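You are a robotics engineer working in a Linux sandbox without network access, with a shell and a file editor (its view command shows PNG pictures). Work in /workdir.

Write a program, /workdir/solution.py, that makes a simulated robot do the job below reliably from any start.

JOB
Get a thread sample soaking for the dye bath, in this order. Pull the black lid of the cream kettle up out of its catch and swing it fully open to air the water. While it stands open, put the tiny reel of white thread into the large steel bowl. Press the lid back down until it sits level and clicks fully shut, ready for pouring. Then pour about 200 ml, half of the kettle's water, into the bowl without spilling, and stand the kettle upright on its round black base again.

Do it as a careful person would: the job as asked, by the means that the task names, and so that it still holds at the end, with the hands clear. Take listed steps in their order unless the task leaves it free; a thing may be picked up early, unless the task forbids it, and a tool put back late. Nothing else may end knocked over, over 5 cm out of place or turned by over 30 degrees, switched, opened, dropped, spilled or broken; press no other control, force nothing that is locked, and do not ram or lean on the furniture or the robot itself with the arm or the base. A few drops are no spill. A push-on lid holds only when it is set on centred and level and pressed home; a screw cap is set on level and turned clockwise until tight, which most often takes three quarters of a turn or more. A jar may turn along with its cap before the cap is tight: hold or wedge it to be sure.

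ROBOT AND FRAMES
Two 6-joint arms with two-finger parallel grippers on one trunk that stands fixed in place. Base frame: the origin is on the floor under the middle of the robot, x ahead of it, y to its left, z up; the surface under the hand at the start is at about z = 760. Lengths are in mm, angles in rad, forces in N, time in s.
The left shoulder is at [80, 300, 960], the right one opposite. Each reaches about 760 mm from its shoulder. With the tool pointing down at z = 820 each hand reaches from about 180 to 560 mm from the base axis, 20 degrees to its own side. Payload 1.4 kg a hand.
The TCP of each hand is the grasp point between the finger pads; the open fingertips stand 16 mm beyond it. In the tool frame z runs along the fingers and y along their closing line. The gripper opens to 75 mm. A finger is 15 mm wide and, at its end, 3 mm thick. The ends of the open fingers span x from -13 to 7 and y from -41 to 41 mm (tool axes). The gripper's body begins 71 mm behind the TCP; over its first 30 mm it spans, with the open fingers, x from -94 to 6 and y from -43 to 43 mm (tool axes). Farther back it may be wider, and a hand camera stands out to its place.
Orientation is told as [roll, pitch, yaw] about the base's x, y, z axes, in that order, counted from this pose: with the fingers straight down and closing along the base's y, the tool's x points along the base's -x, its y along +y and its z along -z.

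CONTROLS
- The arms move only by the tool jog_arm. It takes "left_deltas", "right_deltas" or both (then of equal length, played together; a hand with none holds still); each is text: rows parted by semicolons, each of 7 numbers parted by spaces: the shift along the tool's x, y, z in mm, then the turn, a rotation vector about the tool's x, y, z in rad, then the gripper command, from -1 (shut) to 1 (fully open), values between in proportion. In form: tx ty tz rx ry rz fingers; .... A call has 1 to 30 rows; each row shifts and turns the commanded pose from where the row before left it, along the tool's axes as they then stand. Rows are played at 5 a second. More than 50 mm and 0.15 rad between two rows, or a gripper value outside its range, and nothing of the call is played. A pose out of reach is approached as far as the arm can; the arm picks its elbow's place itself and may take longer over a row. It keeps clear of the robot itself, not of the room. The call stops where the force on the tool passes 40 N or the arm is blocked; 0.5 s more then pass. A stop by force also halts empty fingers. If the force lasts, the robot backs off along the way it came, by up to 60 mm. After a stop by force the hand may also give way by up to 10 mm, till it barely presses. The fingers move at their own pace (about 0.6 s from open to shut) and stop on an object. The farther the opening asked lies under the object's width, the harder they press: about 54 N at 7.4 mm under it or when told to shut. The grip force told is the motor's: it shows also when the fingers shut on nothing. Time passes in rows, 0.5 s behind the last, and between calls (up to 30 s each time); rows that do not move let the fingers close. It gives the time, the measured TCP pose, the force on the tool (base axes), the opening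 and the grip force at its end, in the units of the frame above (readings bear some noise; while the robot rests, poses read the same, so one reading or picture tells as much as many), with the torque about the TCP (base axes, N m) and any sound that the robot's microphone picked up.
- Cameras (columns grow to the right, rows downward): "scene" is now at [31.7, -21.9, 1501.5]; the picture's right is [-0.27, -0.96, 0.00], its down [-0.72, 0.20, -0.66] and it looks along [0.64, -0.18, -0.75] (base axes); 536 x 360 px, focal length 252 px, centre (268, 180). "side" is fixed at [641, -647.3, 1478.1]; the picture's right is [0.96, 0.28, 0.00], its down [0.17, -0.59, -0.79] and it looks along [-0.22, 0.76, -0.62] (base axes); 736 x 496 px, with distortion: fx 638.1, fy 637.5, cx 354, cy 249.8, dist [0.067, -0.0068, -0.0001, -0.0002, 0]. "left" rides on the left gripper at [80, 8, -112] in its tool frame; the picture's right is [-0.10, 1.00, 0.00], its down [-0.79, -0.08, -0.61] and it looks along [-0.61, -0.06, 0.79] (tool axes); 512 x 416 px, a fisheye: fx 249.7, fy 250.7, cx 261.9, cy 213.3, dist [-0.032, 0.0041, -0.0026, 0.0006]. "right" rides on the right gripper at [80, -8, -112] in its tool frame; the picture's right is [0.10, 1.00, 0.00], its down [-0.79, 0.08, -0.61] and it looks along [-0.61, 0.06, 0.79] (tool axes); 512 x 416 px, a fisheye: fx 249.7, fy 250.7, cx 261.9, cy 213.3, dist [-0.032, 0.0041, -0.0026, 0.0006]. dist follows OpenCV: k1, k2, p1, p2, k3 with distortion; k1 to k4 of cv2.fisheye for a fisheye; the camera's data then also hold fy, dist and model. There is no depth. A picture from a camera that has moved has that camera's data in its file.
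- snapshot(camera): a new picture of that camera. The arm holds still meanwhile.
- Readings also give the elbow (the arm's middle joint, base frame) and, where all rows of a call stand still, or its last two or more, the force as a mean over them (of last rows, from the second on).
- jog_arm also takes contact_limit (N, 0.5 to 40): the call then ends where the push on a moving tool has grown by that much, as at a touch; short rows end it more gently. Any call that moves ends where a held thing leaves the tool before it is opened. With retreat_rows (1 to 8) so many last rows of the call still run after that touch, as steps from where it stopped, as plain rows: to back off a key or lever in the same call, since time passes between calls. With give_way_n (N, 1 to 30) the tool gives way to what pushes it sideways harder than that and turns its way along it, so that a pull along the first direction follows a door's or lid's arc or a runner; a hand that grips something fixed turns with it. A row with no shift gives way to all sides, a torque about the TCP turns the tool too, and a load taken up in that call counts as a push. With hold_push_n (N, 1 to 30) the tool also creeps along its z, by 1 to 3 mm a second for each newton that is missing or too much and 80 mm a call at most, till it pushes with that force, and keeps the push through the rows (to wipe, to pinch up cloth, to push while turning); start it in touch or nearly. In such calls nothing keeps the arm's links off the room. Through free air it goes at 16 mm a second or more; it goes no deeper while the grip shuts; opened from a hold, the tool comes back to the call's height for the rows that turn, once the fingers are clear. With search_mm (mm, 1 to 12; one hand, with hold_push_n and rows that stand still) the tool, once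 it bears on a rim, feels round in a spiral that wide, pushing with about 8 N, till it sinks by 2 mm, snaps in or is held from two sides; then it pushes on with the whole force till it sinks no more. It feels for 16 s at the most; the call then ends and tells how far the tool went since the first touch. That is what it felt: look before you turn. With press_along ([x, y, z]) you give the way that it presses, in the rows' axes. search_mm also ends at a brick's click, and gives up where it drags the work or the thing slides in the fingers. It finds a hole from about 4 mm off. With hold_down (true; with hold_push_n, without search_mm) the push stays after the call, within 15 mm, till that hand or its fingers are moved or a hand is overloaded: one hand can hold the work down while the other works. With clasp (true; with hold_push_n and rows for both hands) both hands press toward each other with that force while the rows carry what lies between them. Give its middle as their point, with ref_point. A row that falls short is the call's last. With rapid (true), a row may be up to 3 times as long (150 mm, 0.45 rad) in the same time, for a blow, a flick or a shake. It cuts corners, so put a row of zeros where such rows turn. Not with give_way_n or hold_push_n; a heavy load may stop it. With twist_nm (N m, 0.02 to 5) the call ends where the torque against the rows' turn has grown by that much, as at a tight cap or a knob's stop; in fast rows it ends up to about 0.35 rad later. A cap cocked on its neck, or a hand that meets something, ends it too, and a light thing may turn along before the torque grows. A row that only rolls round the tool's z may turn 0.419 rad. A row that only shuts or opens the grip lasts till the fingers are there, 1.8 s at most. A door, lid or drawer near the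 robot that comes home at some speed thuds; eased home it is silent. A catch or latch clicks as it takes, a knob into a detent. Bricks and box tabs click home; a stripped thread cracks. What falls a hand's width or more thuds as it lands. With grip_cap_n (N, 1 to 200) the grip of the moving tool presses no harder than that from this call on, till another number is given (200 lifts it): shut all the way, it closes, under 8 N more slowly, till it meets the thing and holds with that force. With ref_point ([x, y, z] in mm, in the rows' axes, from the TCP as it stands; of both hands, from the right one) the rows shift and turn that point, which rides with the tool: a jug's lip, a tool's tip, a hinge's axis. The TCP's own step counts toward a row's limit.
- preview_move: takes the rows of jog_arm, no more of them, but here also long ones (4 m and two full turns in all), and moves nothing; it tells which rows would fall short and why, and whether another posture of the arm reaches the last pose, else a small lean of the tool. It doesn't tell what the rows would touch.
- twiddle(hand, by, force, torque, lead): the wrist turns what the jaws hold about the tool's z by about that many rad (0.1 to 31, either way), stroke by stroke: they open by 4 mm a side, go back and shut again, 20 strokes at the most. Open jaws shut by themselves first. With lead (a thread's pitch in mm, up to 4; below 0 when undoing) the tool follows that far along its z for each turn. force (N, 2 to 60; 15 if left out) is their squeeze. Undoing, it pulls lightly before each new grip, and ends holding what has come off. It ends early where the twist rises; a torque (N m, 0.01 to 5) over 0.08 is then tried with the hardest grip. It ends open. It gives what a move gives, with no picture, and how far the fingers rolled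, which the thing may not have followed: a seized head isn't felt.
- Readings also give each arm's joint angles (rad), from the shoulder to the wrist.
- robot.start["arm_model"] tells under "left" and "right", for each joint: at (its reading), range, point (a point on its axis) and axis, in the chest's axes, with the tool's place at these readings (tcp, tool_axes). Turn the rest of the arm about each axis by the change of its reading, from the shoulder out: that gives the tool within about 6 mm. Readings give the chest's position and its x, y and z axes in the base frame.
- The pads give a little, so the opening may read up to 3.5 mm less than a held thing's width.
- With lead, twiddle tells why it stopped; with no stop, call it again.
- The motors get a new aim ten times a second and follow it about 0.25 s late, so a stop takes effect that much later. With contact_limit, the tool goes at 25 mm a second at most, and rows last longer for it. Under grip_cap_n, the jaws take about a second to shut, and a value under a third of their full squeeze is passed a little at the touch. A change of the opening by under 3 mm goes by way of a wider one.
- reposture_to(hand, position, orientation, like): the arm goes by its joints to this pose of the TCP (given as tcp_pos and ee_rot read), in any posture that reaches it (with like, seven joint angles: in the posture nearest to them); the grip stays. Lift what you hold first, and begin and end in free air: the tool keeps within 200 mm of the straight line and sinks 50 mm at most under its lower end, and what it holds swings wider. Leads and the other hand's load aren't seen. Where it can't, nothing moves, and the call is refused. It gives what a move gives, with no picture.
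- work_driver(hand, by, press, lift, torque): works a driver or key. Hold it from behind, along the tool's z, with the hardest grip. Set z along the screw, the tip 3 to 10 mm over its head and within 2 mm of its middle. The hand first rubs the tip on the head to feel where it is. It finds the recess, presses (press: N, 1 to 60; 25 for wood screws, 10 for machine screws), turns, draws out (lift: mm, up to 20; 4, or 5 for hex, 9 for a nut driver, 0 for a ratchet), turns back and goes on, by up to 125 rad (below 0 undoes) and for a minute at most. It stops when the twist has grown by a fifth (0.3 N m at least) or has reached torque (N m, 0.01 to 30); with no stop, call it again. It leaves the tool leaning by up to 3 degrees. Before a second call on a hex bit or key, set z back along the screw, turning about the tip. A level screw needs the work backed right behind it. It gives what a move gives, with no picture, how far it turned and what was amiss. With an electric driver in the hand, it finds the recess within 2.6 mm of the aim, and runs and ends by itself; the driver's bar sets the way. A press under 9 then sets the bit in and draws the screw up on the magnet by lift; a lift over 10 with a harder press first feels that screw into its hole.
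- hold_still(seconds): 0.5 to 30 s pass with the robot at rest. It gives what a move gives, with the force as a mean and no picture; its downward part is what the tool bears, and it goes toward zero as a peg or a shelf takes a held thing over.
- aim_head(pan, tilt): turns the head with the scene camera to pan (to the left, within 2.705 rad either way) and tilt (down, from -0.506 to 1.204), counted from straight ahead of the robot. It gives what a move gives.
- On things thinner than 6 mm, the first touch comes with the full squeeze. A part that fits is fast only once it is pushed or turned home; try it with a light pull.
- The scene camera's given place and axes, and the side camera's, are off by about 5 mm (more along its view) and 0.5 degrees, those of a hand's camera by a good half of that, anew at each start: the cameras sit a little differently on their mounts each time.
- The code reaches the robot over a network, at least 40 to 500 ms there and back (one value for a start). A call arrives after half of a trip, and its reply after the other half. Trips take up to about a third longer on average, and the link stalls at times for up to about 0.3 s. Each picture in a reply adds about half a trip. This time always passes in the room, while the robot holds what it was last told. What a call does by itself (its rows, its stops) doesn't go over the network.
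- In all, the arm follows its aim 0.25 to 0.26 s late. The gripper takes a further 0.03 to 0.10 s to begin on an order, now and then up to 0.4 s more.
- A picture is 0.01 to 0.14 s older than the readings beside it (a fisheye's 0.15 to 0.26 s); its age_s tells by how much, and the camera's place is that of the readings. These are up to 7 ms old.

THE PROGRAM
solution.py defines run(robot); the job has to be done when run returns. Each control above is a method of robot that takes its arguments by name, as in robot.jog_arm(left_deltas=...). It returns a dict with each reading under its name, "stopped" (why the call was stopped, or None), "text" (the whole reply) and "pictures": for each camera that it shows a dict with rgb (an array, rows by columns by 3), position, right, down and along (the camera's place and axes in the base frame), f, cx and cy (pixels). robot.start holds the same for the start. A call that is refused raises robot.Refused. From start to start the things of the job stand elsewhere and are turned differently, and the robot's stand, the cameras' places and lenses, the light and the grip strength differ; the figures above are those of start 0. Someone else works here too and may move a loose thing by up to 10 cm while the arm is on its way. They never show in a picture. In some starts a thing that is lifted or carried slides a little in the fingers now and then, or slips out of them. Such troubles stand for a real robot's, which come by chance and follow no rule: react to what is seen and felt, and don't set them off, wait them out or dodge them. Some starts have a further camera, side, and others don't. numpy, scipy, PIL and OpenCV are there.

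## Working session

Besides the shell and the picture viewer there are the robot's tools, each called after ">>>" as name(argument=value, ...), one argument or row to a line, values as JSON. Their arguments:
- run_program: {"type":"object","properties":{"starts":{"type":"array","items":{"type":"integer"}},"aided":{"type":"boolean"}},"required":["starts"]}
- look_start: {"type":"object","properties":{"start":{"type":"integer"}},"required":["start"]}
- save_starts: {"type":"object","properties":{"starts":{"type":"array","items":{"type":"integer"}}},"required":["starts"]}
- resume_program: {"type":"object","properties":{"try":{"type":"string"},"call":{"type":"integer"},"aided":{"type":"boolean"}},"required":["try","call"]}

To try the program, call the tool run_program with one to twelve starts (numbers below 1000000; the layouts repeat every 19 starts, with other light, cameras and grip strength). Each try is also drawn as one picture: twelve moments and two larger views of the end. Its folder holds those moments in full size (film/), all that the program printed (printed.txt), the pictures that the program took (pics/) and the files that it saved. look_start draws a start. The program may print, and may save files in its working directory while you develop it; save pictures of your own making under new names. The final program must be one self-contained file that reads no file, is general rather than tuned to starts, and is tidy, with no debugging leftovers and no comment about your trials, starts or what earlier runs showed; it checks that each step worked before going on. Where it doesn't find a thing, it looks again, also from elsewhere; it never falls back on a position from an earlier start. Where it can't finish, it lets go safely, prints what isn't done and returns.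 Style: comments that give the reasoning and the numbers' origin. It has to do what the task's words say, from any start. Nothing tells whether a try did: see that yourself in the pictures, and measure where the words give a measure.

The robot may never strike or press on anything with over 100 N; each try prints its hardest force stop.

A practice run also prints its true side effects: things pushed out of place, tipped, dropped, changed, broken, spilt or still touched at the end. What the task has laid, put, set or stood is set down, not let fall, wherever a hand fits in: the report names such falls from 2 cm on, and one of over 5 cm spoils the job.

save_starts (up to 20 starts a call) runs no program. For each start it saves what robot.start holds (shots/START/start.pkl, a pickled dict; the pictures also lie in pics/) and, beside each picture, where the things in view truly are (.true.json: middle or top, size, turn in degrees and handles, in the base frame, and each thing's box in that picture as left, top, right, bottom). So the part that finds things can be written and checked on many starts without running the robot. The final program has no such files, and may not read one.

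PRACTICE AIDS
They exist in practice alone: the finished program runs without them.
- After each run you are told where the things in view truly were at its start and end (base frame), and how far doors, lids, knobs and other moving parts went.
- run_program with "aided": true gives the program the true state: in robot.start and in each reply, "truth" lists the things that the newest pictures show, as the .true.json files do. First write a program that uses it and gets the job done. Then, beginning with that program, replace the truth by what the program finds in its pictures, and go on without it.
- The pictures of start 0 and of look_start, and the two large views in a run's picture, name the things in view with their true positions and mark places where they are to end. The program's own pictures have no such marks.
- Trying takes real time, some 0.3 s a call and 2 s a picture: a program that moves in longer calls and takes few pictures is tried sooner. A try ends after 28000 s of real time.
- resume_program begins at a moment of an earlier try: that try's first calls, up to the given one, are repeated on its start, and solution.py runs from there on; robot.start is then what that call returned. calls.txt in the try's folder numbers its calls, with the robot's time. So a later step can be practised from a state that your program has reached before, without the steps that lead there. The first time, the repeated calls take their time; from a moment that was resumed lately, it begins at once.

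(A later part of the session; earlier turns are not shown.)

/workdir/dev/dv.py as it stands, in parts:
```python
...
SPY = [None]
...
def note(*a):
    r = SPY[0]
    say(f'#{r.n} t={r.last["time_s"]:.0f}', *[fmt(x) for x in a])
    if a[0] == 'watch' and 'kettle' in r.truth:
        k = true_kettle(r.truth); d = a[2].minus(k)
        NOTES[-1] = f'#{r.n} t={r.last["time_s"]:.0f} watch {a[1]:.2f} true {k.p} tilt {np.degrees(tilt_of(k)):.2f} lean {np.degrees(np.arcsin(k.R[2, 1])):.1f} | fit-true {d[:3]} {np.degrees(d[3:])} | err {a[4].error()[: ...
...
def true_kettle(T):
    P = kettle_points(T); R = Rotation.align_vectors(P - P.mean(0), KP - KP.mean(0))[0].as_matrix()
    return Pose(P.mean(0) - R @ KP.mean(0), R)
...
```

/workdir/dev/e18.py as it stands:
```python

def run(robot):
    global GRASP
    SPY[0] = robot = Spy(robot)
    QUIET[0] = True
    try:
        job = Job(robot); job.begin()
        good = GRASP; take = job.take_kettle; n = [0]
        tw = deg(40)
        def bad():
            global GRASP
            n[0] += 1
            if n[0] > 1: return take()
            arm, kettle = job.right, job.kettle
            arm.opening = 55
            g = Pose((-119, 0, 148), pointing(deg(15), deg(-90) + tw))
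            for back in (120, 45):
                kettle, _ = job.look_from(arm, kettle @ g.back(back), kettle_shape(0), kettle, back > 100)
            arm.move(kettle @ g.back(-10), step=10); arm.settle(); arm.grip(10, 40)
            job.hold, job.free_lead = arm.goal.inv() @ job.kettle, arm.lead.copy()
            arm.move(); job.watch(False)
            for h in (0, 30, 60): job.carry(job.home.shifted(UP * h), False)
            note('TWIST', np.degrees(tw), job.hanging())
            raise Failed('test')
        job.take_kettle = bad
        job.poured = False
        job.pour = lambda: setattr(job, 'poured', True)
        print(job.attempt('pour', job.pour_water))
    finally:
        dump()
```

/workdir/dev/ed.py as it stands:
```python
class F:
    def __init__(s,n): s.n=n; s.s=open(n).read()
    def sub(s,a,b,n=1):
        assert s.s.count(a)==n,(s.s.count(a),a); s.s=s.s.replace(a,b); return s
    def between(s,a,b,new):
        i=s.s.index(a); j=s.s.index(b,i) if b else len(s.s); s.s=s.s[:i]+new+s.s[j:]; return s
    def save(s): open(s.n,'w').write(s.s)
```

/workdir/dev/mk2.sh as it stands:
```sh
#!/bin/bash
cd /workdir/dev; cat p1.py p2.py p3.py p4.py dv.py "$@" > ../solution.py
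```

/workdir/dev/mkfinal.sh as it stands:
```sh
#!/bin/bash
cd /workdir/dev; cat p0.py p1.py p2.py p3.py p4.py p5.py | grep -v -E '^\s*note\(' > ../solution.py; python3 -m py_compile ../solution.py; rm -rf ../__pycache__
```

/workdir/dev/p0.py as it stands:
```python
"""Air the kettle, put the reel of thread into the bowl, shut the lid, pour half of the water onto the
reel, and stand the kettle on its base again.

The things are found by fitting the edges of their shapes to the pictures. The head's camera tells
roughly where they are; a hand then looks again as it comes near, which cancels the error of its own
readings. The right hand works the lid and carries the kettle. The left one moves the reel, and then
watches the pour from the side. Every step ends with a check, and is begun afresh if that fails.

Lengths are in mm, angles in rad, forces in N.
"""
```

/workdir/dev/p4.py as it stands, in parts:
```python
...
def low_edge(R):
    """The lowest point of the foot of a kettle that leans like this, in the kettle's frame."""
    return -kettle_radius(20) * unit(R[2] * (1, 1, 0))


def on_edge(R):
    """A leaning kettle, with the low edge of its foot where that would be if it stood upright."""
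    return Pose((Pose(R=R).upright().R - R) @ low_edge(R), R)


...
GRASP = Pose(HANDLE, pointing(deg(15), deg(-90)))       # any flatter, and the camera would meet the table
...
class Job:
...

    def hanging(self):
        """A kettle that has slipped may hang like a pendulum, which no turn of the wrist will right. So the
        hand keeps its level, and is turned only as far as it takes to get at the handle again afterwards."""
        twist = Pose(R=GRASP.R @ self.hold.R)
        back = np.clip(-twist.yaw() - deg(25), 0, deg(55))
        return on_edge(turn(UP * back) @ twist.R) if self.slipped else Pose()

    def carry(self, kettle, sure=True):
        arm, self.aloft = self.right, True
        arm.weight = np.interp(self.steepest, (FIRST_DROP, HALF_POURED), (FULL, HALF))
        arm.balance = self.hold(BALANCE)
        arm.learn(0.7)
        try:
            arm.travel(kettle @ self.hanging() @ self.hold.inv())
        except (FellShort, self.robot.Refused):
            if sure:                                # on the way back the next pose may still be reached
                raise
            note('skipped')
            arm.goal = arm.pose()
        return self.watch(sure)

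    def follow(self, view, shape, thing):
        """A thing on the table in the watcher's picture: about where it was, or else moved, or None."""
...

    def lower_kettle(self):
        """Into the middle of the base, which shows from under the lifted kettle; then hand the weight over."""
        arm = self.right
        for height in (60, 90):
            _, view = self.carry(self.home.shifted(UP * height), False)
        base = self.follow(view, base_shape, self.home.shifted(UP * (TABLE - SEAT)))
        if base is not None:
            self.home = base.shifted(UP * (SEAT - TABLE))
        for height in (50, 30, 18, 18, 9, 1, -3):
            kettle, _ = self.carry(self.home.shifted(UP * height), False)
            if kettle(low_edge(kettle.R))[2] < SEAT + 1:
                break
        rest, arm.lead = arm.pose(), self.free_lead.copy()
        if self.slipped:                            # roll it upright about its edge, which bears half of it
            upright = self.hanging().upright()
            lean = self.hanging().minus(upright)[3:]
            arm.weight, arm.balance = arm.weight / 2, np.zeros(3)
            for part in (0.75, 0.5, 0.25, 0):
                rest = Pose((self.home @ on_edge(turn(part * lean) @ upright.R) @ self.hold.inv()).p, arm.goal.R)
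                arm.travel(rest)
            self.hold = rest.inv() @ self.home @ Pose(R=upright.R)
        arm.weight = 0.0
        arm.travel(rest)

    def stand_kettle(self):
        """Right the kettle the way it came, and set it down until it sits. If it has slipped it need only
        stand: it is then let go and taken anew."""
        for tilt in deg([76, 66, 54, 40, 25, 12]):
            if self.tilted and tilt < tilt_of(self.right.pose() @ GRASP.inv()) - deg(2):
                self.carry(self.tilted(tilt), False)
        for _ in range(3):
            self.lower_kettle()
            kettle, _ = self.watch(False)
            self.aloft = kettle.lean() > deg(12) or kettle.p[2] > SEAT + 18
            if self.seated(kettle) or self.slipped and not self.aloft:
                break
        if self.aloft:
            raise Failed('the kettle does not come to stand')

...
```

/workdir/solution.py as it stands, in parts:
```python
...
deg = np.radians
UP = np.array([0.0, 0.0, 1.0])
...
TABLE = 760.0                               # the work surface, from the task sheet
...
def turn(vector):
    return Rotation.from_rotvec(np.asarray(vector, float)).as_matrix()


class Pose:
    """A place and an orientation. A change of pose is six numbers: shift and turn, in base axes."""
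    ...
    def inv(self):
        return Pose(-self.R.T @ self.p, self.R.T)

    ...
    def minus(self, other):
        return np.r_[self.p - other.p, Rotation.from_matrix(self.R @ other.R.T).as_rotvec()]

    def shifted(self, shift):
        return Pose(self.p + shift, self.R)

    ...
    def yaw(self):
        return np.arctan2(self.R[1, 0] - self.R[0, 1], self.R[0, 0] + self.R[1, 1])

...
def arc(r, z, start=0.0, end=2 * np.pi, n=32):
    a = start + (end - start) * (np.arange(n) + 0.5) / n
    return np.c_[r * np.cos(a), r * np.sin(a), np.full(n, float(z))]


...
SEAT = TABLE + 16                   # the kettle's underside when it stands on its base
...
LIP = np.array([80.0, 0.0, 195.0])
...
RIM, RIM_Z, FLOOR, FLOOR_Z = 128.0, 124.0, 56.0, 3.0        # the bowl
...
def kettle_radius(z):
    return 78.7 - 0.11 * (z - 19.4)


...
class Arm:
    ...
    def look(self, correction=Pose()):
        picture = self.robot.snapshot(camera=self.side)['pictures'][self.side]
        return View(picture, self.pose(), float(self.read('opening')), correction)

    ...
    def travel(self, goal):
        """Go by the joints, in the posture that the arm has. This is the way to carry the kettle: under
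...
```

```bash
cd /workdir/dev && cp p4.py p4_v6.py && python3 - <<'E'
from ed import F
f=F('p4.py')
f.between('    def hanging(self):','    def carry(self','''    def hanging(self, aside=deg(50)):
        """How a kettle that has slipped is to come down. It may hang like a pendulum, which no turn of the
        wrist will right. So the hand keeps its level, and turns only to bring the spout within `aside` of
        its way. The lean is towards the bowl, so the kettle is drawn back till its flank clears the rim."""
        if not self.slipped:
            return Pose()
        twist = Pose(R=GRASP.R @ self.hold.R)
        leaning = on_edge(turn(UP * np.clip(-twist.yaw() - aside, 0, deg(55))) @ twist.R)
        for away in range(0, 91, 10):               # its low edge must still meet the base
            pose = leaning.shifted((-away, 0, 0))
            x, y, z = (self.home @ pose).inv()(self.bowl(arc(RIM, RIM_Z))).T
            if np.maximum(np.hypot(x, y) - kettle_radius(z), z - LIP[2]).min() > 15:
                break
        return pose

''')
f.between('    def lower_kettle(self):','    def stand_kettle(self):','''    def roll_upright(self):
        """Right a slipped kettle about its low edge, which bears half of it, and towards the end slide it
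        into the dish. Gives the hand's pose that turns it far enough to get at the handle again."""
        arm, leaning = self.right, self.hanging()
        upright = leaning.upright().R
        lean, away = leaning.minus(Pose(R=upright))[3:], leaning.p - on_edge(leaning.R).p
        note('roll', np.degrees(lean), away, np.degrees(leaning.yaw()))
        arm.weight, arm.balance = arm.weight / 2, np.zeros(3)
        for leans, stays in ((0.75, 1), (0.5, 1), (0.25, 0.7), (0.1, 0.3), (0, 0)):
            kettle = self.home @ on_edge(turn(leans * lean) @ upright).shifted(stays * away)
            arm.travel(Pose((kettle @ self.hold.inv()).p, arm.goal.R))
            DEV(self)
        self.hold = arm.goal.inv() @ kettle
        return self.home @ self.hanging(deg(25)) @ self.hold.inv()

    def lower_kettle(self):
        """Into the middle of the base, which shows from under the lifted kettle; then hand the weight over."""
        arm = self.right
        self.carry(self.home.shifted(UP * 60), False)
        if not self.slipped:                        # else each further move lets it sag more
            _, view = self.carry(self.home.shifted(UP * 90), False)
            base = self.follow(view, base_shape, self.home.shifted(UP * (TABLE - SEAT)))
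            self.home = base.shifted(UP * (SEAT - TABLE)) if base else self.home
        for height in (50, 30, 18, 18, 9, 1, -3):
            kettle, _ = self.carry(self.home.shifted(UP * height), False)
            if kettle(low_edge(kettle.R))[2] < SEAT + 1:
                break
        arm.lead = self.free_lead.copy()
        rest = self.roll_upright() if self.slipped else arm.pose()
        arm.weight = 0.0
        arm.travel(rest)

''')
f.save()
open('dv.py','a').write('''
def DEV(job):
    job.left.look(); T = SPY[0].truth
    if 'kettle' in T: note('   rolled', true_kettle(T), T['dye bowl']['centre'], job.right)
''')
f=F('e18.py'); f.sub("tw = deg(40)","tw = deg((40, 15, 30, 0)[int(robot.start['truth'][0]['centre'][0] + robot.start['left_tcp_pos'][0] * 10) % 4])").save()
E
sed -i "s/grep -v -E '^\\\\s\*note\\\\('/grep -v -E '^\\\\s*(note|DEV)\\\\('/" mkfinal.sh; cat mkfinal.sh; ./mk2.sh e18.py; python3 -m py_compile ../solution.py
```

```text
#!/bin/bash
cd /workdir/dev; cat p0.py p1.py p2.py p3.py p4.py p5.py | grep -v -E '^\s*(note|DEV)\(' > ../solution.py; python3 -m py_compile ../solution.py; rm -rf ../__pycache__
```

>>> run_program(
  starts=[17,16,1,0,6],
  aided=true,
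)

```text
start 17: the program ran to its end; ended at 157 s after 106 calls; force stops 0; side effects: none; picture: runs/045_start17/film.png
truly, at the start (base frame, mm): kettle lid middle [511.0, -143.0, 975.0], turned to -0.0 degrees (shut 0.0, open 82.0); thread spool middle [352.0, 285.0, 781.0], turned -145.0 degrees; dye bowl middle [520.0, 107.0, 822.0], turned -84.0 degrees; kettle middle [510.0, -171.0, 874.0], turned -90.0 degrees; kettle switch middle [413.0, -195.0, 798.0], turned to 0.0 degrees (shut 0.0, open 14.0); kettle plug middle [490.0, -380.0, 781.0], turned -90.0 degrees; kettle base cord middle [519.0, -268.0, 769.0]; kettle base middle [510.0, -140.0, 771.0], turned -90.0 degrees; ball winder core middle [690.0, -180.0, 807.0], turned -90.0 degrees; ball winder core middle [750.0, -260.0, 807.0], turned -90.0 degrees; taut yarn hank middle [626.0, 600.0, 813.0], turned -90.0 degrees; ball winder crank middle [610.0, -620.0, 823.0], turned to 0.0 degrees (shut 0.0, open 360.0); empty spool middle [750.0, -40.0, 811.0], turned -90.0 degrees; ball winder chuck middle [760.0, -548.0, 811.0], turned to 0.0 degrees (shut 0.0, open 360.0)
truly, at the end (base frame, mm): kettle lid middle [515.0, -144.0, 975.0], turned to -0.0 degrees (shut 0.0, open 82.0); thread spool middle [352.0, 285.0, 781.0], turned -145.0 degrees; dye bowl middle [520.0, 107.0, 822.0], turned -84.0 degrees; kettle middle [514.0, -172.0, 874.0], turned -89.0 degrees; kettle plug middle [490.0, -380.0, 781.0], turned -90.0 degrees; kettle switch middle [418.0, -198.0, 798.0], turned to 0.0 degrees (shut 0.0, open 14.0); kettle base cord middle [519.0, -268.0, 769.0]; ball winder crank middle [610.0, -620.0, 823.0], turned to 0.0 degrees (shut 0.0, open 360.0);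 taut yarn hank middle [626.0, 600.0, 813.0], turned -90.0 degrees; kettle base middle [510.0, -140.0, 771.0], turned -90.0 degrees
truly, parts that move: kettle lid turns from 0 (shut) to 82 (open) degrees: -0 at the start, -0 to -0 on the way, -0 at the end; kettle switch turns from 0 (shut) to 14 (open) degrees: 0 at the start, 0 to 0 on the way, 0 at the end; ball winder crank turns from 0 (shut) to 360 (open) degrees: 0 at the start, 0 to 0 on the way, 0 at the end; ball winder chuck turns from 0 (shut) to 360 (open) degrees: 0 at the start, 0 to 0 on the way, 0 at the end; spool winder run key slides from 0 (shut) to 2 (open) mm: -0 at the start, -0 to -0 on the way, -0 at the end
pour: test
True

start 16: the program ran to its end; ended at 127 s after 102 calls; force stops 0; side effects: none; picture: runs/045_start16/film.png
truly, at the start (base frame, mm): kettle lid middle [611.0, -143.0, 975.0], turned to -0.0 degrees (shut 0.0, open 82.0); thread spool middle [399.0, 265.0, 781.0], turned -158.0 degrees; dye bowl middle [640.0, 106.0, 822.0], turned 4.0 degrees; kettle middle [610.0, -171.0, 874.0], turned -90.0 degrees; kettle switch middle [513.0, -195.0, 798.0], turned to 0.0 degrees (shut 0.0, open 14.0); kettle plug middle [590.0, -380.0, 781.0], turned -90.0 degrees; kettle base cord middle [619.0, -268.0, 769.0]; kettle base middle [610.0, -140.0, 771.0], turned -90.0 degrees; ball winder core middle [790.0, -180.0, 807.0], turned -90.0 degrees; ball winder crank middle [710.0, -620.0, 823.0], turned to 0.0 degrees (shut 0.0, open 360.0)
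truly, at the end (base frame, mm): kettle lid middle [614.0, -145.0, 975.0], turned to -0.0 degrees (shut 0.0, open 82.0); thread spool middle [399.0, 265.0, 781.0], turned -158.0 degrees; dye bowl middle [640.0, 106.0, 822.0], turned 4.0 degrees; kettle middle [613.0, -172.0, 874.0], turned -90.0 degrees; kettle plug middle [590.0, -380.0, 781.0], turned -90.0 degrees; kettle switch middle [517.0, -196.0, 798.0], turned to 0.0 degrees (shut 0.0, open 14.0); kettle base cord middle [619.0, -268.0, 769.0]
truly, parts that move: kettle lid turns from 0 (shut) to 82 (open) degrees: -0 at the start, -0 to -0 on the way, -0 at the end; kettle switch turns from 0 (shut) to 14 (open) degrees: 0 at the start, 0 to 0 on the way, 0 at the end; ball winder crank turns from 0 (shut) to 360 (open) degrees: 0 at the start, 0 to 0 on the way, 0 at the end; ball winder chuck turns from 0 (shut) to 360 (open) degrees: 0 at the start, 0 to 0 on the way, 0 at the end; spool winder run key slides from 0 (shut) to 2 (open) mm: -0 at the start, -0 to -0 on the way, -0 at the end
pour: test
True

start 1: the program ran to its end; ended at 139 s after 108 calls; force stops 0; side effects: none; picture: runs/045_start1/film.png
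truly, at the start (base frame, mm): kettle lid middle [611.0, -93.0, 975.0], turned to -0.0 degrees (shut 0.0, open 82.0); thread spool middle [449.0, 92.0, 781.0], turned 157.0 degrees; dye bowl middle [667.0, 194.0, 822.0], turned 6.0 degrees; kettle middle [610.0, -121.0, 874.0], turned -90.0 degrees; kettle switch middle [513.0, -145.0, 798.0], turned to 0.0 degrees (shut 0.0, open 14.0); kettle plug middle [590.0, -330.0, 781.0], turned -90.0 degrees; kettle base cord middle [619.0, -218.0, 769.0]; kettle base middle [610.0, -90.0, 771.0], turned -90.0 degrees; ball winder crank middle [710.0, -570.0, 823.0], turned to 0.0 degrees (shut 0.0, open 360.0); ball winder core middle [790.0, -130.0, 807.0], turned -90.0 degrees
truly, at the end (base frame, mm): kettle lid middle [615.0, -96.0, 975.0], turned to -0.0 degrees (shut 0.0, open 82.0); thread spool middle [449.0, 92.0, 781.0], turned 157.0 degrees; dye bowl middle [667.0, 194.0, 822.0], turned 6.0 degrees; kettle middle [615.0, -124.0, 874.0], turned -90.0 degrees; kettle plug middle [590.0, -330.0, 781.0], turned -90.0 degrees; kettle switch middle [518.0, -148.0, 798.0], turned to 0.0 degrees (shut 0.0, open 14.0); ball winder crank middle [710.0, -570.0, 823.0], turned to 0.0 degrees (shut 0.0, open 360.0); kettle base cord middle [619.0, -218.0, 769.0]
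truly, parts that move: kettle lid turns from 0 (shut) to 82 (open) degrees: -0 at the start, -0 to -0 on the way, -0 at the end; kettle switch turns from 0 (shut) to 14 (open) degrees: 0 at the start, 0 to 0 on the way, 0 at the end; ball winder crank turns from 0 (shut) to 360 (open) degrees: 0 at the start, 0 to 0 on the way, 0 at the end; ball winder chuck turns from 0 (shut) to 360 (open) degrees: 0 at the start, 0 to 0 on the way, 0 at the end
pour: test
True

start 0: the program ran to its end; ended at 146 s after 95 calls; force stops 0; side effects: none; picture: runs/045_start0/film.png
truly, at the start (base frame, mm): kettle lid middle [561.0, -143.0, 975.0], turned to -0.0 degrees (shut 0.0, open 82.0); thread spool middle [393.0, 220.0, 781.0], turned -48.0 degrees; dye bowl middle [580.0, 120.0, 822.0], turned -90.0 degrees; kettle middle [560.0, -171.0, 874.0], turned -90.0 degrees; kettle switch middle [463.0, -195.0, 798.0], turned to 0.0 degrees (shut 0.0, open 14.0); kettle plug middle [540.0, -380.0, 781.0], turned -90.0 degrees; kettle base cord middle [569.0, -268.0, 769.0]; kettle base middle [560.0, -140.0, 771.0], turned -90.0 degrees; ball winder core middle [740.0, -180.0, 807.0], turned -90.0 degrees; ball winder core middle [800.0, -260.0, 807.0], turned -90.0 degrees; ball winder crank middle [660.0, -620.0, 823.0], turned to 0.0 degrees (shut 0.0, open 360.0); taut yarn hank middle [676.0, 600.0, 813.0], turned -90.0 degrees
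truly, at the end (base frame, mm): kettle lid middle [563.0, -143.0, 975.0], turned to -0.0 degrees (shut 0.0, open 82.0); thread spool middle [393.0, 220.0, 781.0], turned -48.0 degrees; dye bowl middle [580.0, 120.0, 822.0], turned -90.0 degrees; kettle middle [562.0, -171.0, 874.0], turned -90.0 degrees; kettle plug middle [540.0, -380.0, 781.0], turned -90.0 degrees; kettle switch middle [466.0, -195.0, 798.0], turned to 0.0 degrees (shut 0.0, open 14.0); kettle base cord middle [569.0, -268.0, 769.0]; ball winder crank middle [660.0, -620.0, 823.0], turned to 0.0 degrees (shut 0.0, open 360.0); taut yarn hank middle [676.0, 600.0, 813.0], turned -90.0 degrees
truly, parts that move: kettle lid turns from 0 (shut) to 82 (open) degrees: -0 at the start, -0 to -0 on the way, -0 at the end; kettle switch turns from 0 (shut) to 14 (open) degrees: 0 at the start, 0 to 0 on the way, 0 at the end; ball winder crank turns from 0 (shut) to 360 (open) degrees: 0 at the start, 0 to 0 on the way, 0 at the end; ball winder chuck turns from 0 (shut) to 360 (open) degrees: 0 at the start, 0 to 0 on the way, 0 at the end
pour: test
True

start 6: the program ran to its end; ended at 103 s after 68 calls; force stops 0; side effects: none; picture: runs/045_start6/film.png
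truly, at the start (base frame, mm): kettle lid middle [561.0, -193.0, 975.0], turned to -0.0 degrees (shut 0.0, open 82.0); thread spool middle [413.0, 156.0, 781.0], turned 133.0 degrees; dye bowl middle [603.0, 82.0, 822.0], turned 83.0 degrees; kettle middle [560.0, -221.0, 874.0], turned -90.0 degrees; kettle switch middle [463.0, -245.0, 798.0], turned to 0.0 degrees (shut 0.0, open 14.0); kettle base cord middle [569.0, -318.0, 769.0]; kettle plug middle [540.0, -430.0, 781.0], turned -90.0 degrees; kettle base middle [560.0, -190.0, 771.0], turned -90.0 degrees; ball winder core middle [740.0, -230.0, 807.0], turned -90.0 degrees; taut yarn hank middle [676.0, 550.0, 813.0], turned -90.0 degrees; ball winder core middle [800.0, -310.0, 807.0], turned -90.0 degrees
truly, at the end (base frame, mm): kettle lid middle [564.0, -197.0, 975.0], turned to -0.0 degrees (shut 0.0, open 82.0); thread spool middle [413.0, 156.0, 781.0], turned 133.0 degrees; dye bowl middle [603.0, 82.0, 822.0], turned 83.0 degrees; kettle middle [563.0, -225.0, 874.0], turned -91.0 degrees; kettle plug middle [540.0, -430.0, 781.0], turned -90.0 degrees; kettle switch middle [466.0, -248.0, 798.0], turned to 0.0 degrees (shut 0.0, open 14.0); kettle base cord middle [569.0, -318.0, 769.0]; taut yarn hank middle [676.0, 550.0, 813.0], turned -90.0 degrees; kettle base middle [560.0, -190.0, 771.0], turned -90.0 degrees; ball winder crank middle [660.0, -670.0, 823.0], turned to 0.0 degrees (shut 0.0, open 360.0)
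truly, parts that move: kettle lid turns from 0 (shut) to 82 (open) degrees: -0 at the start, -0 to -0 on the way, -0 at the end; kettle switch turns from 0 (shut) to 14 (open) degrees: 0 at the start, 0 to 0 on the way, 0 at the end; ball winder crank turns from 0 (shut) to 360 (open) degrees: 0 at the start, 0 to 0 on the way, 0 at the end; ball winder chuck turns from 0 (shut) to 360 (open) degrees: 0 at the start, 0 to 0 on the way, 0 at the end
pour: the fingers shut to 0 mm, which is not the right thing
True
```

```bash
cd /workdir/dev && ls ../runs | tail -20; grep -E 'TWIST|roll|hang|away' ../runs/045_*/notes.txt | cut -c1-260 | head -60
```

```text
042_start18313
042_start19414
042_start20515
042_start21616
043_start102104
043_start141447
043_start182653
043_start306486
043_start557117
043_start714649
043_start732590
043_start754442
043_start809761
043_start813735
044_start17
045_start0
045_start1
045_start16
045_start17
045_start6
../runs/045_start0/notes.txt:#23 t=41 TWIST 0.00 <[0. 0. 0.] [0. 0. 0.]>
../runs/045_start1/notes.txt:#28 t=44 TWIST 40.00 <[ 13.8 -27.   62. ] [ 16.1  50.2 -42.4]>
../runs/045_start1/notes.txt:#44 t=58 roll [48.3 24.5 -0. ] [0. 0. 0.] -50.00
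../runs/045_start1/notes.txt:#46 t=60    rolled <[623.1 -83.2 828. ] [11.4 44.6 42.9]> [667.0, 194.0, 822.0] [right [ 658.5  -90.9 1019.8] err [-7.2 -5.1  2.6] [ 1.1  0.9 -0.2] lag [ 7.2  0.9 78.1] [  4.5 -11.6   0.2] F [ 9.9  4.7 -3.2] op 23.7]
../runs/045_start1/notes.txt:#48 t=61    rolled <[613.9 -86.9 815.6] [ 7.7 32.2 38.6]> [667.0, 194.0, 822.0] [right [ 610.6 -115.5 1008.6] err [-9.8 -6.1 -2.2] [ 0.6  1.9 -0.3] lag [ 7.1  0.4 67.1] [  3.6 -10.4   0.1] F [ 9.   3.6 -6.8] op 23.7]
../runs/045_start1/notes.txt:#50 t=62    rolled <[607.4 -87.5 802. ] [ 6.1 19.7 36. ]> [667.0, 194.0, 822.0] [right [ 566.5 -137.   986. ] err [-11.5  -7.8  -8.3] [ 0.2  2.9 -0.3] lag [ 8.1 -1.  55. ] [ 2.8 -9.1  0.1] F [ 7.2  2.5 -5.5] op 23.7]
../runs/045_start1/notes.txt:#52 t=64    rolled <[604.3 -88.9 793.6] [ 5.3 12.6 35.2]> [667.0, 194.0, 822.0] [right [ 543.1 -149.7  968.1] err [-12.3  -7.4 -13.2] [-0.3  4.  -0.6] lag [ 9.  -0.4 46.6] [ 2.1 -7.8 -0.2] F [ 8.9  2.7 -6.2] op 23.6]
../runs/045_start1/notes.txt:#54 t=65    rolled <[603.8 -89.5 788.3] [ 4.5  8.3 35.2]> [667.0, 194.0, 822.0] [right [ 530.4 -156.3  955.6] err [-13.9  -8.  -17.9] [-0.2  5.  -0.9] lag [ 8.3 -1.1 39.5] [ 2.  -6.7 -0.5] F [ 4.6  2.9 -4.6] op 23.6]
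../runs/045_start16/notes.txt:#29 t=39 TWIST 15.00 <[0. 0. 0.] [0. 0. 0.]>
../runs/045_start16/notes.txt:#41 t=52 roll [ 7.  -0.4 -0. ] [0. 0. 0.] -13.92
../runs/045_start16/notes.txt:#43 t=53    rolled <[ 608.5 -144.7  784.2] [ 5.6  3.3 77.2]> [640.0, 106.0, 822.0] [right [ 594.9 -256.6  929. ] err [-2.8  0.2 -2.7] [ 3.3 -0.2 -0.7] lag [21.6  5.3 70. ] [  4.9 -13.9  -0.2] F [-2.8 -0.7 -4.4] op 22.9]
../runs/045_start16/notes.txt:#45 t=54    rolled <[ 608.7 -144.5  783.1] [ 4.7  2.9 77.1]> [640.0, 106.0, 822.0] [right [ 592.7 -256.5  927.3] err [-5.1  0.2 -3.8] [ 3.2  0.6 -0.7] lag [19.4  5.3 68.3] [  4.8 -13.   -0.2] F [ 0.6 -0.4 -4.4] op 22.9]
../runs/045_start16/notes.txt:#47 t=55    rolled <[ 608.6 -144.2  782.1] [ 3.9  2.7 76.8]> [640.0, 106.0, 822.0] [right [ 590.3 -256.2  925.7] err [-7.2  0.  -5.1] [ 3.1  1.1 -0.7] lag [17.5  5.2 66.4] [  4.7 -12.5  -0.2] F [ 1.6 -0.3 -5.3] op 22.9]
../runs/045_start16/notes.txt:#49 t=56    rolled <[ 608.5 -144.2  781.3] [ 3.5  2.4 76.6]> [640.0, 106.0, 822.0] [right [ 588.  -256.6  924.4] err [-7.6  0.5 -5.6] [ 3.1  1.4 -0.7] lag [17.3  5.7 65.6] [  4.7 -12.1  -0.2] F [ 1.   0.2 -5.7] op 22.9]
../runs/045_start16/notes.txt:#51 t=57    rolled <[ 608.2 -143.4  780.9] [ 3.2  2.  76.4]> [640.0, 106.0, 822.0] [right [ 586.8 -256.2  923.6] err [-8.1  0.2 -6.1] [ 3.   1.6 -0.6] lag [16.8  5.4 64.9] [  4.6 -11.9  -0.1] F [ 5.  -1.1 -4.9] op 22.9]
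../runs/045_start17/notes.txt:#29 t=47 TWIST 15.00 <[-0.1 -1.5 15.5] [ 11.1   2.5 -18.1]>
../runs/045_start17/notes.txt:#43 t=64 roll [12.  -1.2  0. ] [0. 0. 0.] -18.92
../runs/045_start17/notes.txt:#45 t=66    rolled <[ 515.5 -145.3  788.7] [ 9.8  3.3 71.9]> [520.0, 107.0, 822.0] [right [ 505.3 -260.4  929.8] err [-4.9  1.5 -1.7] [ 2.3  0.3 -0.4] lag [18.9  3.7 61.6] [  4.1 -12.8  -0.7] F [ 1.5 -0.4 -2.3] op 23.0]
../runs/045_start17/notes.txt:#47 t=68    rolled <[ 514.8 -144.4  786.9] [ 8.5  2.8 71.5]> [520.0, 107.0, 822.0] [right [ 499.9 -259.5  927.7] err [-7.4  1.3 -3.2] [ 2.3  1.2 -0.3] lag [16.5  3.6 59.1] [  4.2 -11.9  -0.6] F [ 3.7  0.2 -6.1] op 22.9]
../runs/045_start17/notes.txt:#49 t=69    rolled <[ 514.6 -144.7  785.1] [ 7.   2.3 70.9]> [520.0, 107.0, 822.0] [right [ 494.5 -258.9  925.1] err [-9.7  1.5 -4.7] [ 2.2  1.9 -0.3] lag [14.4  3.9 56.8] [  4.2 -11.1  -0.6] F [ 4.2  0.4 -7.1] op 22.9]
../runs/045_start17/notes.txt:#51 t=71    rolled <[ 513.7 -143.8  783.8] [ 6.3  1.9 70.7]> [520.0, 107.0, 822.0] [right [ 490.6 -258.5  923.5] err [-10.3   1.5  -5.8] [ 2.2  2.3 -0.3] lag [13.9  4.  55.2] [  4.3 -10.6  -0.6] F [ 6.2  0.4 -8.3] op 22.9]
../runs/045_start17/notes.txt:#53 t=72    rolled <[ 513.5 -144.1  783.2] [ 5.5  1.7 70.1]> [520.0, 107.0, 822.0] [right [ 487.6 -258.5  922.3] err [-10.2   1.8  -6.4] [ 2.3  2.4 -0.1] lag [14.   4.4 54.2] [  4.3 -10.5  -0.3] F [ 5.9 -0.3 -8. ] op 22.9]
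```

```bash
cd /workdir/dev && diff p4_v6.py p4.py; cat mk2.sh mkfinal.sh; cat e18.py
```

```text
354,356c354,359
<     def hanging(self):
<         """A kettle that has slipped may hang like a pendulum, which no turn of the wrist will right. So the
<         hand keeps its level, and is turned only as far as it takes to get at the handle again afterwards."""
---
>     def hanging(self, aside=deg(50)):
>         """How a kettle that has slipped is to come down. It may hang like a pendulum, which no turn of the
>         wrist will right. So the hand keeps its level, and turns only to bring the spout within `aside` of
>         its way. The lean is towards the bowl, so the kettle is drawn back till its flank clears the rim."""
>         if not self.slipped:
>             return Pose()
358,359c361,367
<         back = np.clip(-twist.yaw() - deg(25), 0, deg(55))
<         return on_edge(turn(UP * back) @ twist.R) if self.slipped else Pose()
---
>         leaning = on_edge(turn(UP * np.clip(-twist.yaw() - aside, 0, deg(55))) @ twist.R)
>         for away in range(0, 91, 10):               # its low edge must still meet the base
>             pose = leaning.shifted((-away, 0, 0))
>             x, y, z = (self.home @ pose).inv()(self.bowl(arc(RIM, RIM_Z))).T
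>             if np.maximum(np.hypot(x, y) - kettle_radius(z), z - LIP[2]).min() > 15:
>                 break
>         return pose
443a452,466
>     def roll_upright(self):
>         """Right a slipped kettle about its low edge, which bears half of it, and towards the end slide it
>         into the dish. Gives the hand's pose that turns it far enough to get at the handle again."""
>         arm, leaning = self.right, self.hanging()
>         upright = leaning.upright().R
>         lean, away = leaning.minus(Pose(R=upright))[3:], leaning.p - on_edge(leaning.R).p
>         note('roll', np.degrees(lean), away, np.degrees(leaning.yaw()))
>         arm.weight, arm.balance = arm.weight / 2, np.zeros(3)
>         for leans, stays in ((0.75, 1), (0.5, 1), (0.25, 0.7), (0.1, 0.3), (0, 0)):
>             kettle = self.home @ on_edge(turn(leans * lean) @ upright).shifted(stays * away)
>             arm.travel(Pose((kettle @ self.hold.inv()).p, arm.goal.R))
>             DEV(self)
>         self.hold = arm.goal.inv() @ kettle
>         return self.home @ self.hanging(deg(25)) @ self.hold.inv()
> 
447,451c470,474
<         for height in (60, 90):
<             _, view = self.carry(self.home.shifted(UP * height), False)
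<         base = self.follow(view, base_shape, self.home.shifted(UP * (TABLE - SEAT)))
<         if base is not None:
<             self.home = base.shifted(UP * (SEAT - TABLE))
---
>         self.carry(self.home.shifted(UP * 60), False)
>         if not self.slipped:                        # else each further move lets it sag more
>             _, view = self.carry(self.home.shifted(UP * 90), False)
>             base = self.follow(view, base_shape, self.home.shifted(UP * (TABLE - SEAT)))
>             self.home = base.shifted(UP * (SEAT - TABLE)) if base else self.home
456,464c479,480
<         rest, arm.lead = arm.pose(), self.free_lead.copy()
<         if self.slipped:                            # roll it upright about its edge, which bears half of it
<             upright = self.hanging().upright()
<             lean = self.hanging().minus(upright)[3:]
<             arm.weight, arm.balance = arm.weight / 2, np.zeros(3)
<             for part in (0.75, 0.5, 0.25, 0):
<                 rest = Pose((self.home @ on_edge(turn(part * lean) @ upright.R) @ self.hold.inv()).p, arm.goal.R)
<                 arm.travel(rest)
<             self.hold = rest.inv() @ self.home @ Pose(R=upright.R)
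---
>         arm.lead = self.free_lead.copy()
>         rest = self.roll_upright() if self.slipped else arm.pose()
#!/bin/bash
cd /workdir/dev; cat p1.py p2.py p3.py p4.py dv.py "$@" > ../solution.py
#!/bin/bash
cd /workdir/dev; cat p0.py p1.py p2.py p3.py p4.py p5.py | grep -v -E '^\s*(note|DEV)\(' > ../solution.py; python3 -m py_compile ../solution.py; rm -rf ../__pycache__

def run(robot):
    global GRASP
    SPY[0] = robot = Spy(robot)
    QUIET[0] = True
    try:
        job = Job(robot); job.begin()
        good = GRASP; take = job.take_kettle; n = [0]
        tw = deg((40, 15, 30, 0)[int(robot.start['truth'][0]['centre'][0] + robot.start['left_tcp_pos'][0] * 10) % 4])
        def bad():
            global GRASP
            n[0] += 1
            if n[0] > 1: return take()
            arm, kettle = job.right, job.kettle
            arm.opening = 55
            g = Pose((-119, 0, 148), pointing(deg(15), deg(-90) + tw))
            for back in (120, 45):
                kettle, _ = job.look_from(arm, kettle @ g.back(back), kettle_shape(0), kettle, back > 100)
            arm.move(kettle @ g.back(-10), step=10); arm.settle(); arm.grip(10, 40)
            job.hold, job.free_lead = arm.goal.inv() @ job.kettle, arm.lead.copy()
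            arm.move(); job.watch(False)
            for h in (0, 30, 60): job.carry(job.home.shifted(UP * h), False)
            note('TWIST', np.degrees(tw), job.hanging())
            raise Failed('test')
        job.take_kettle = bad
        job.poured = False
        job.pour = lambda: setattr(job, 'poured', True)
        print(job.attempt('pour', job.pour_water))
    finally:
        dump()
```

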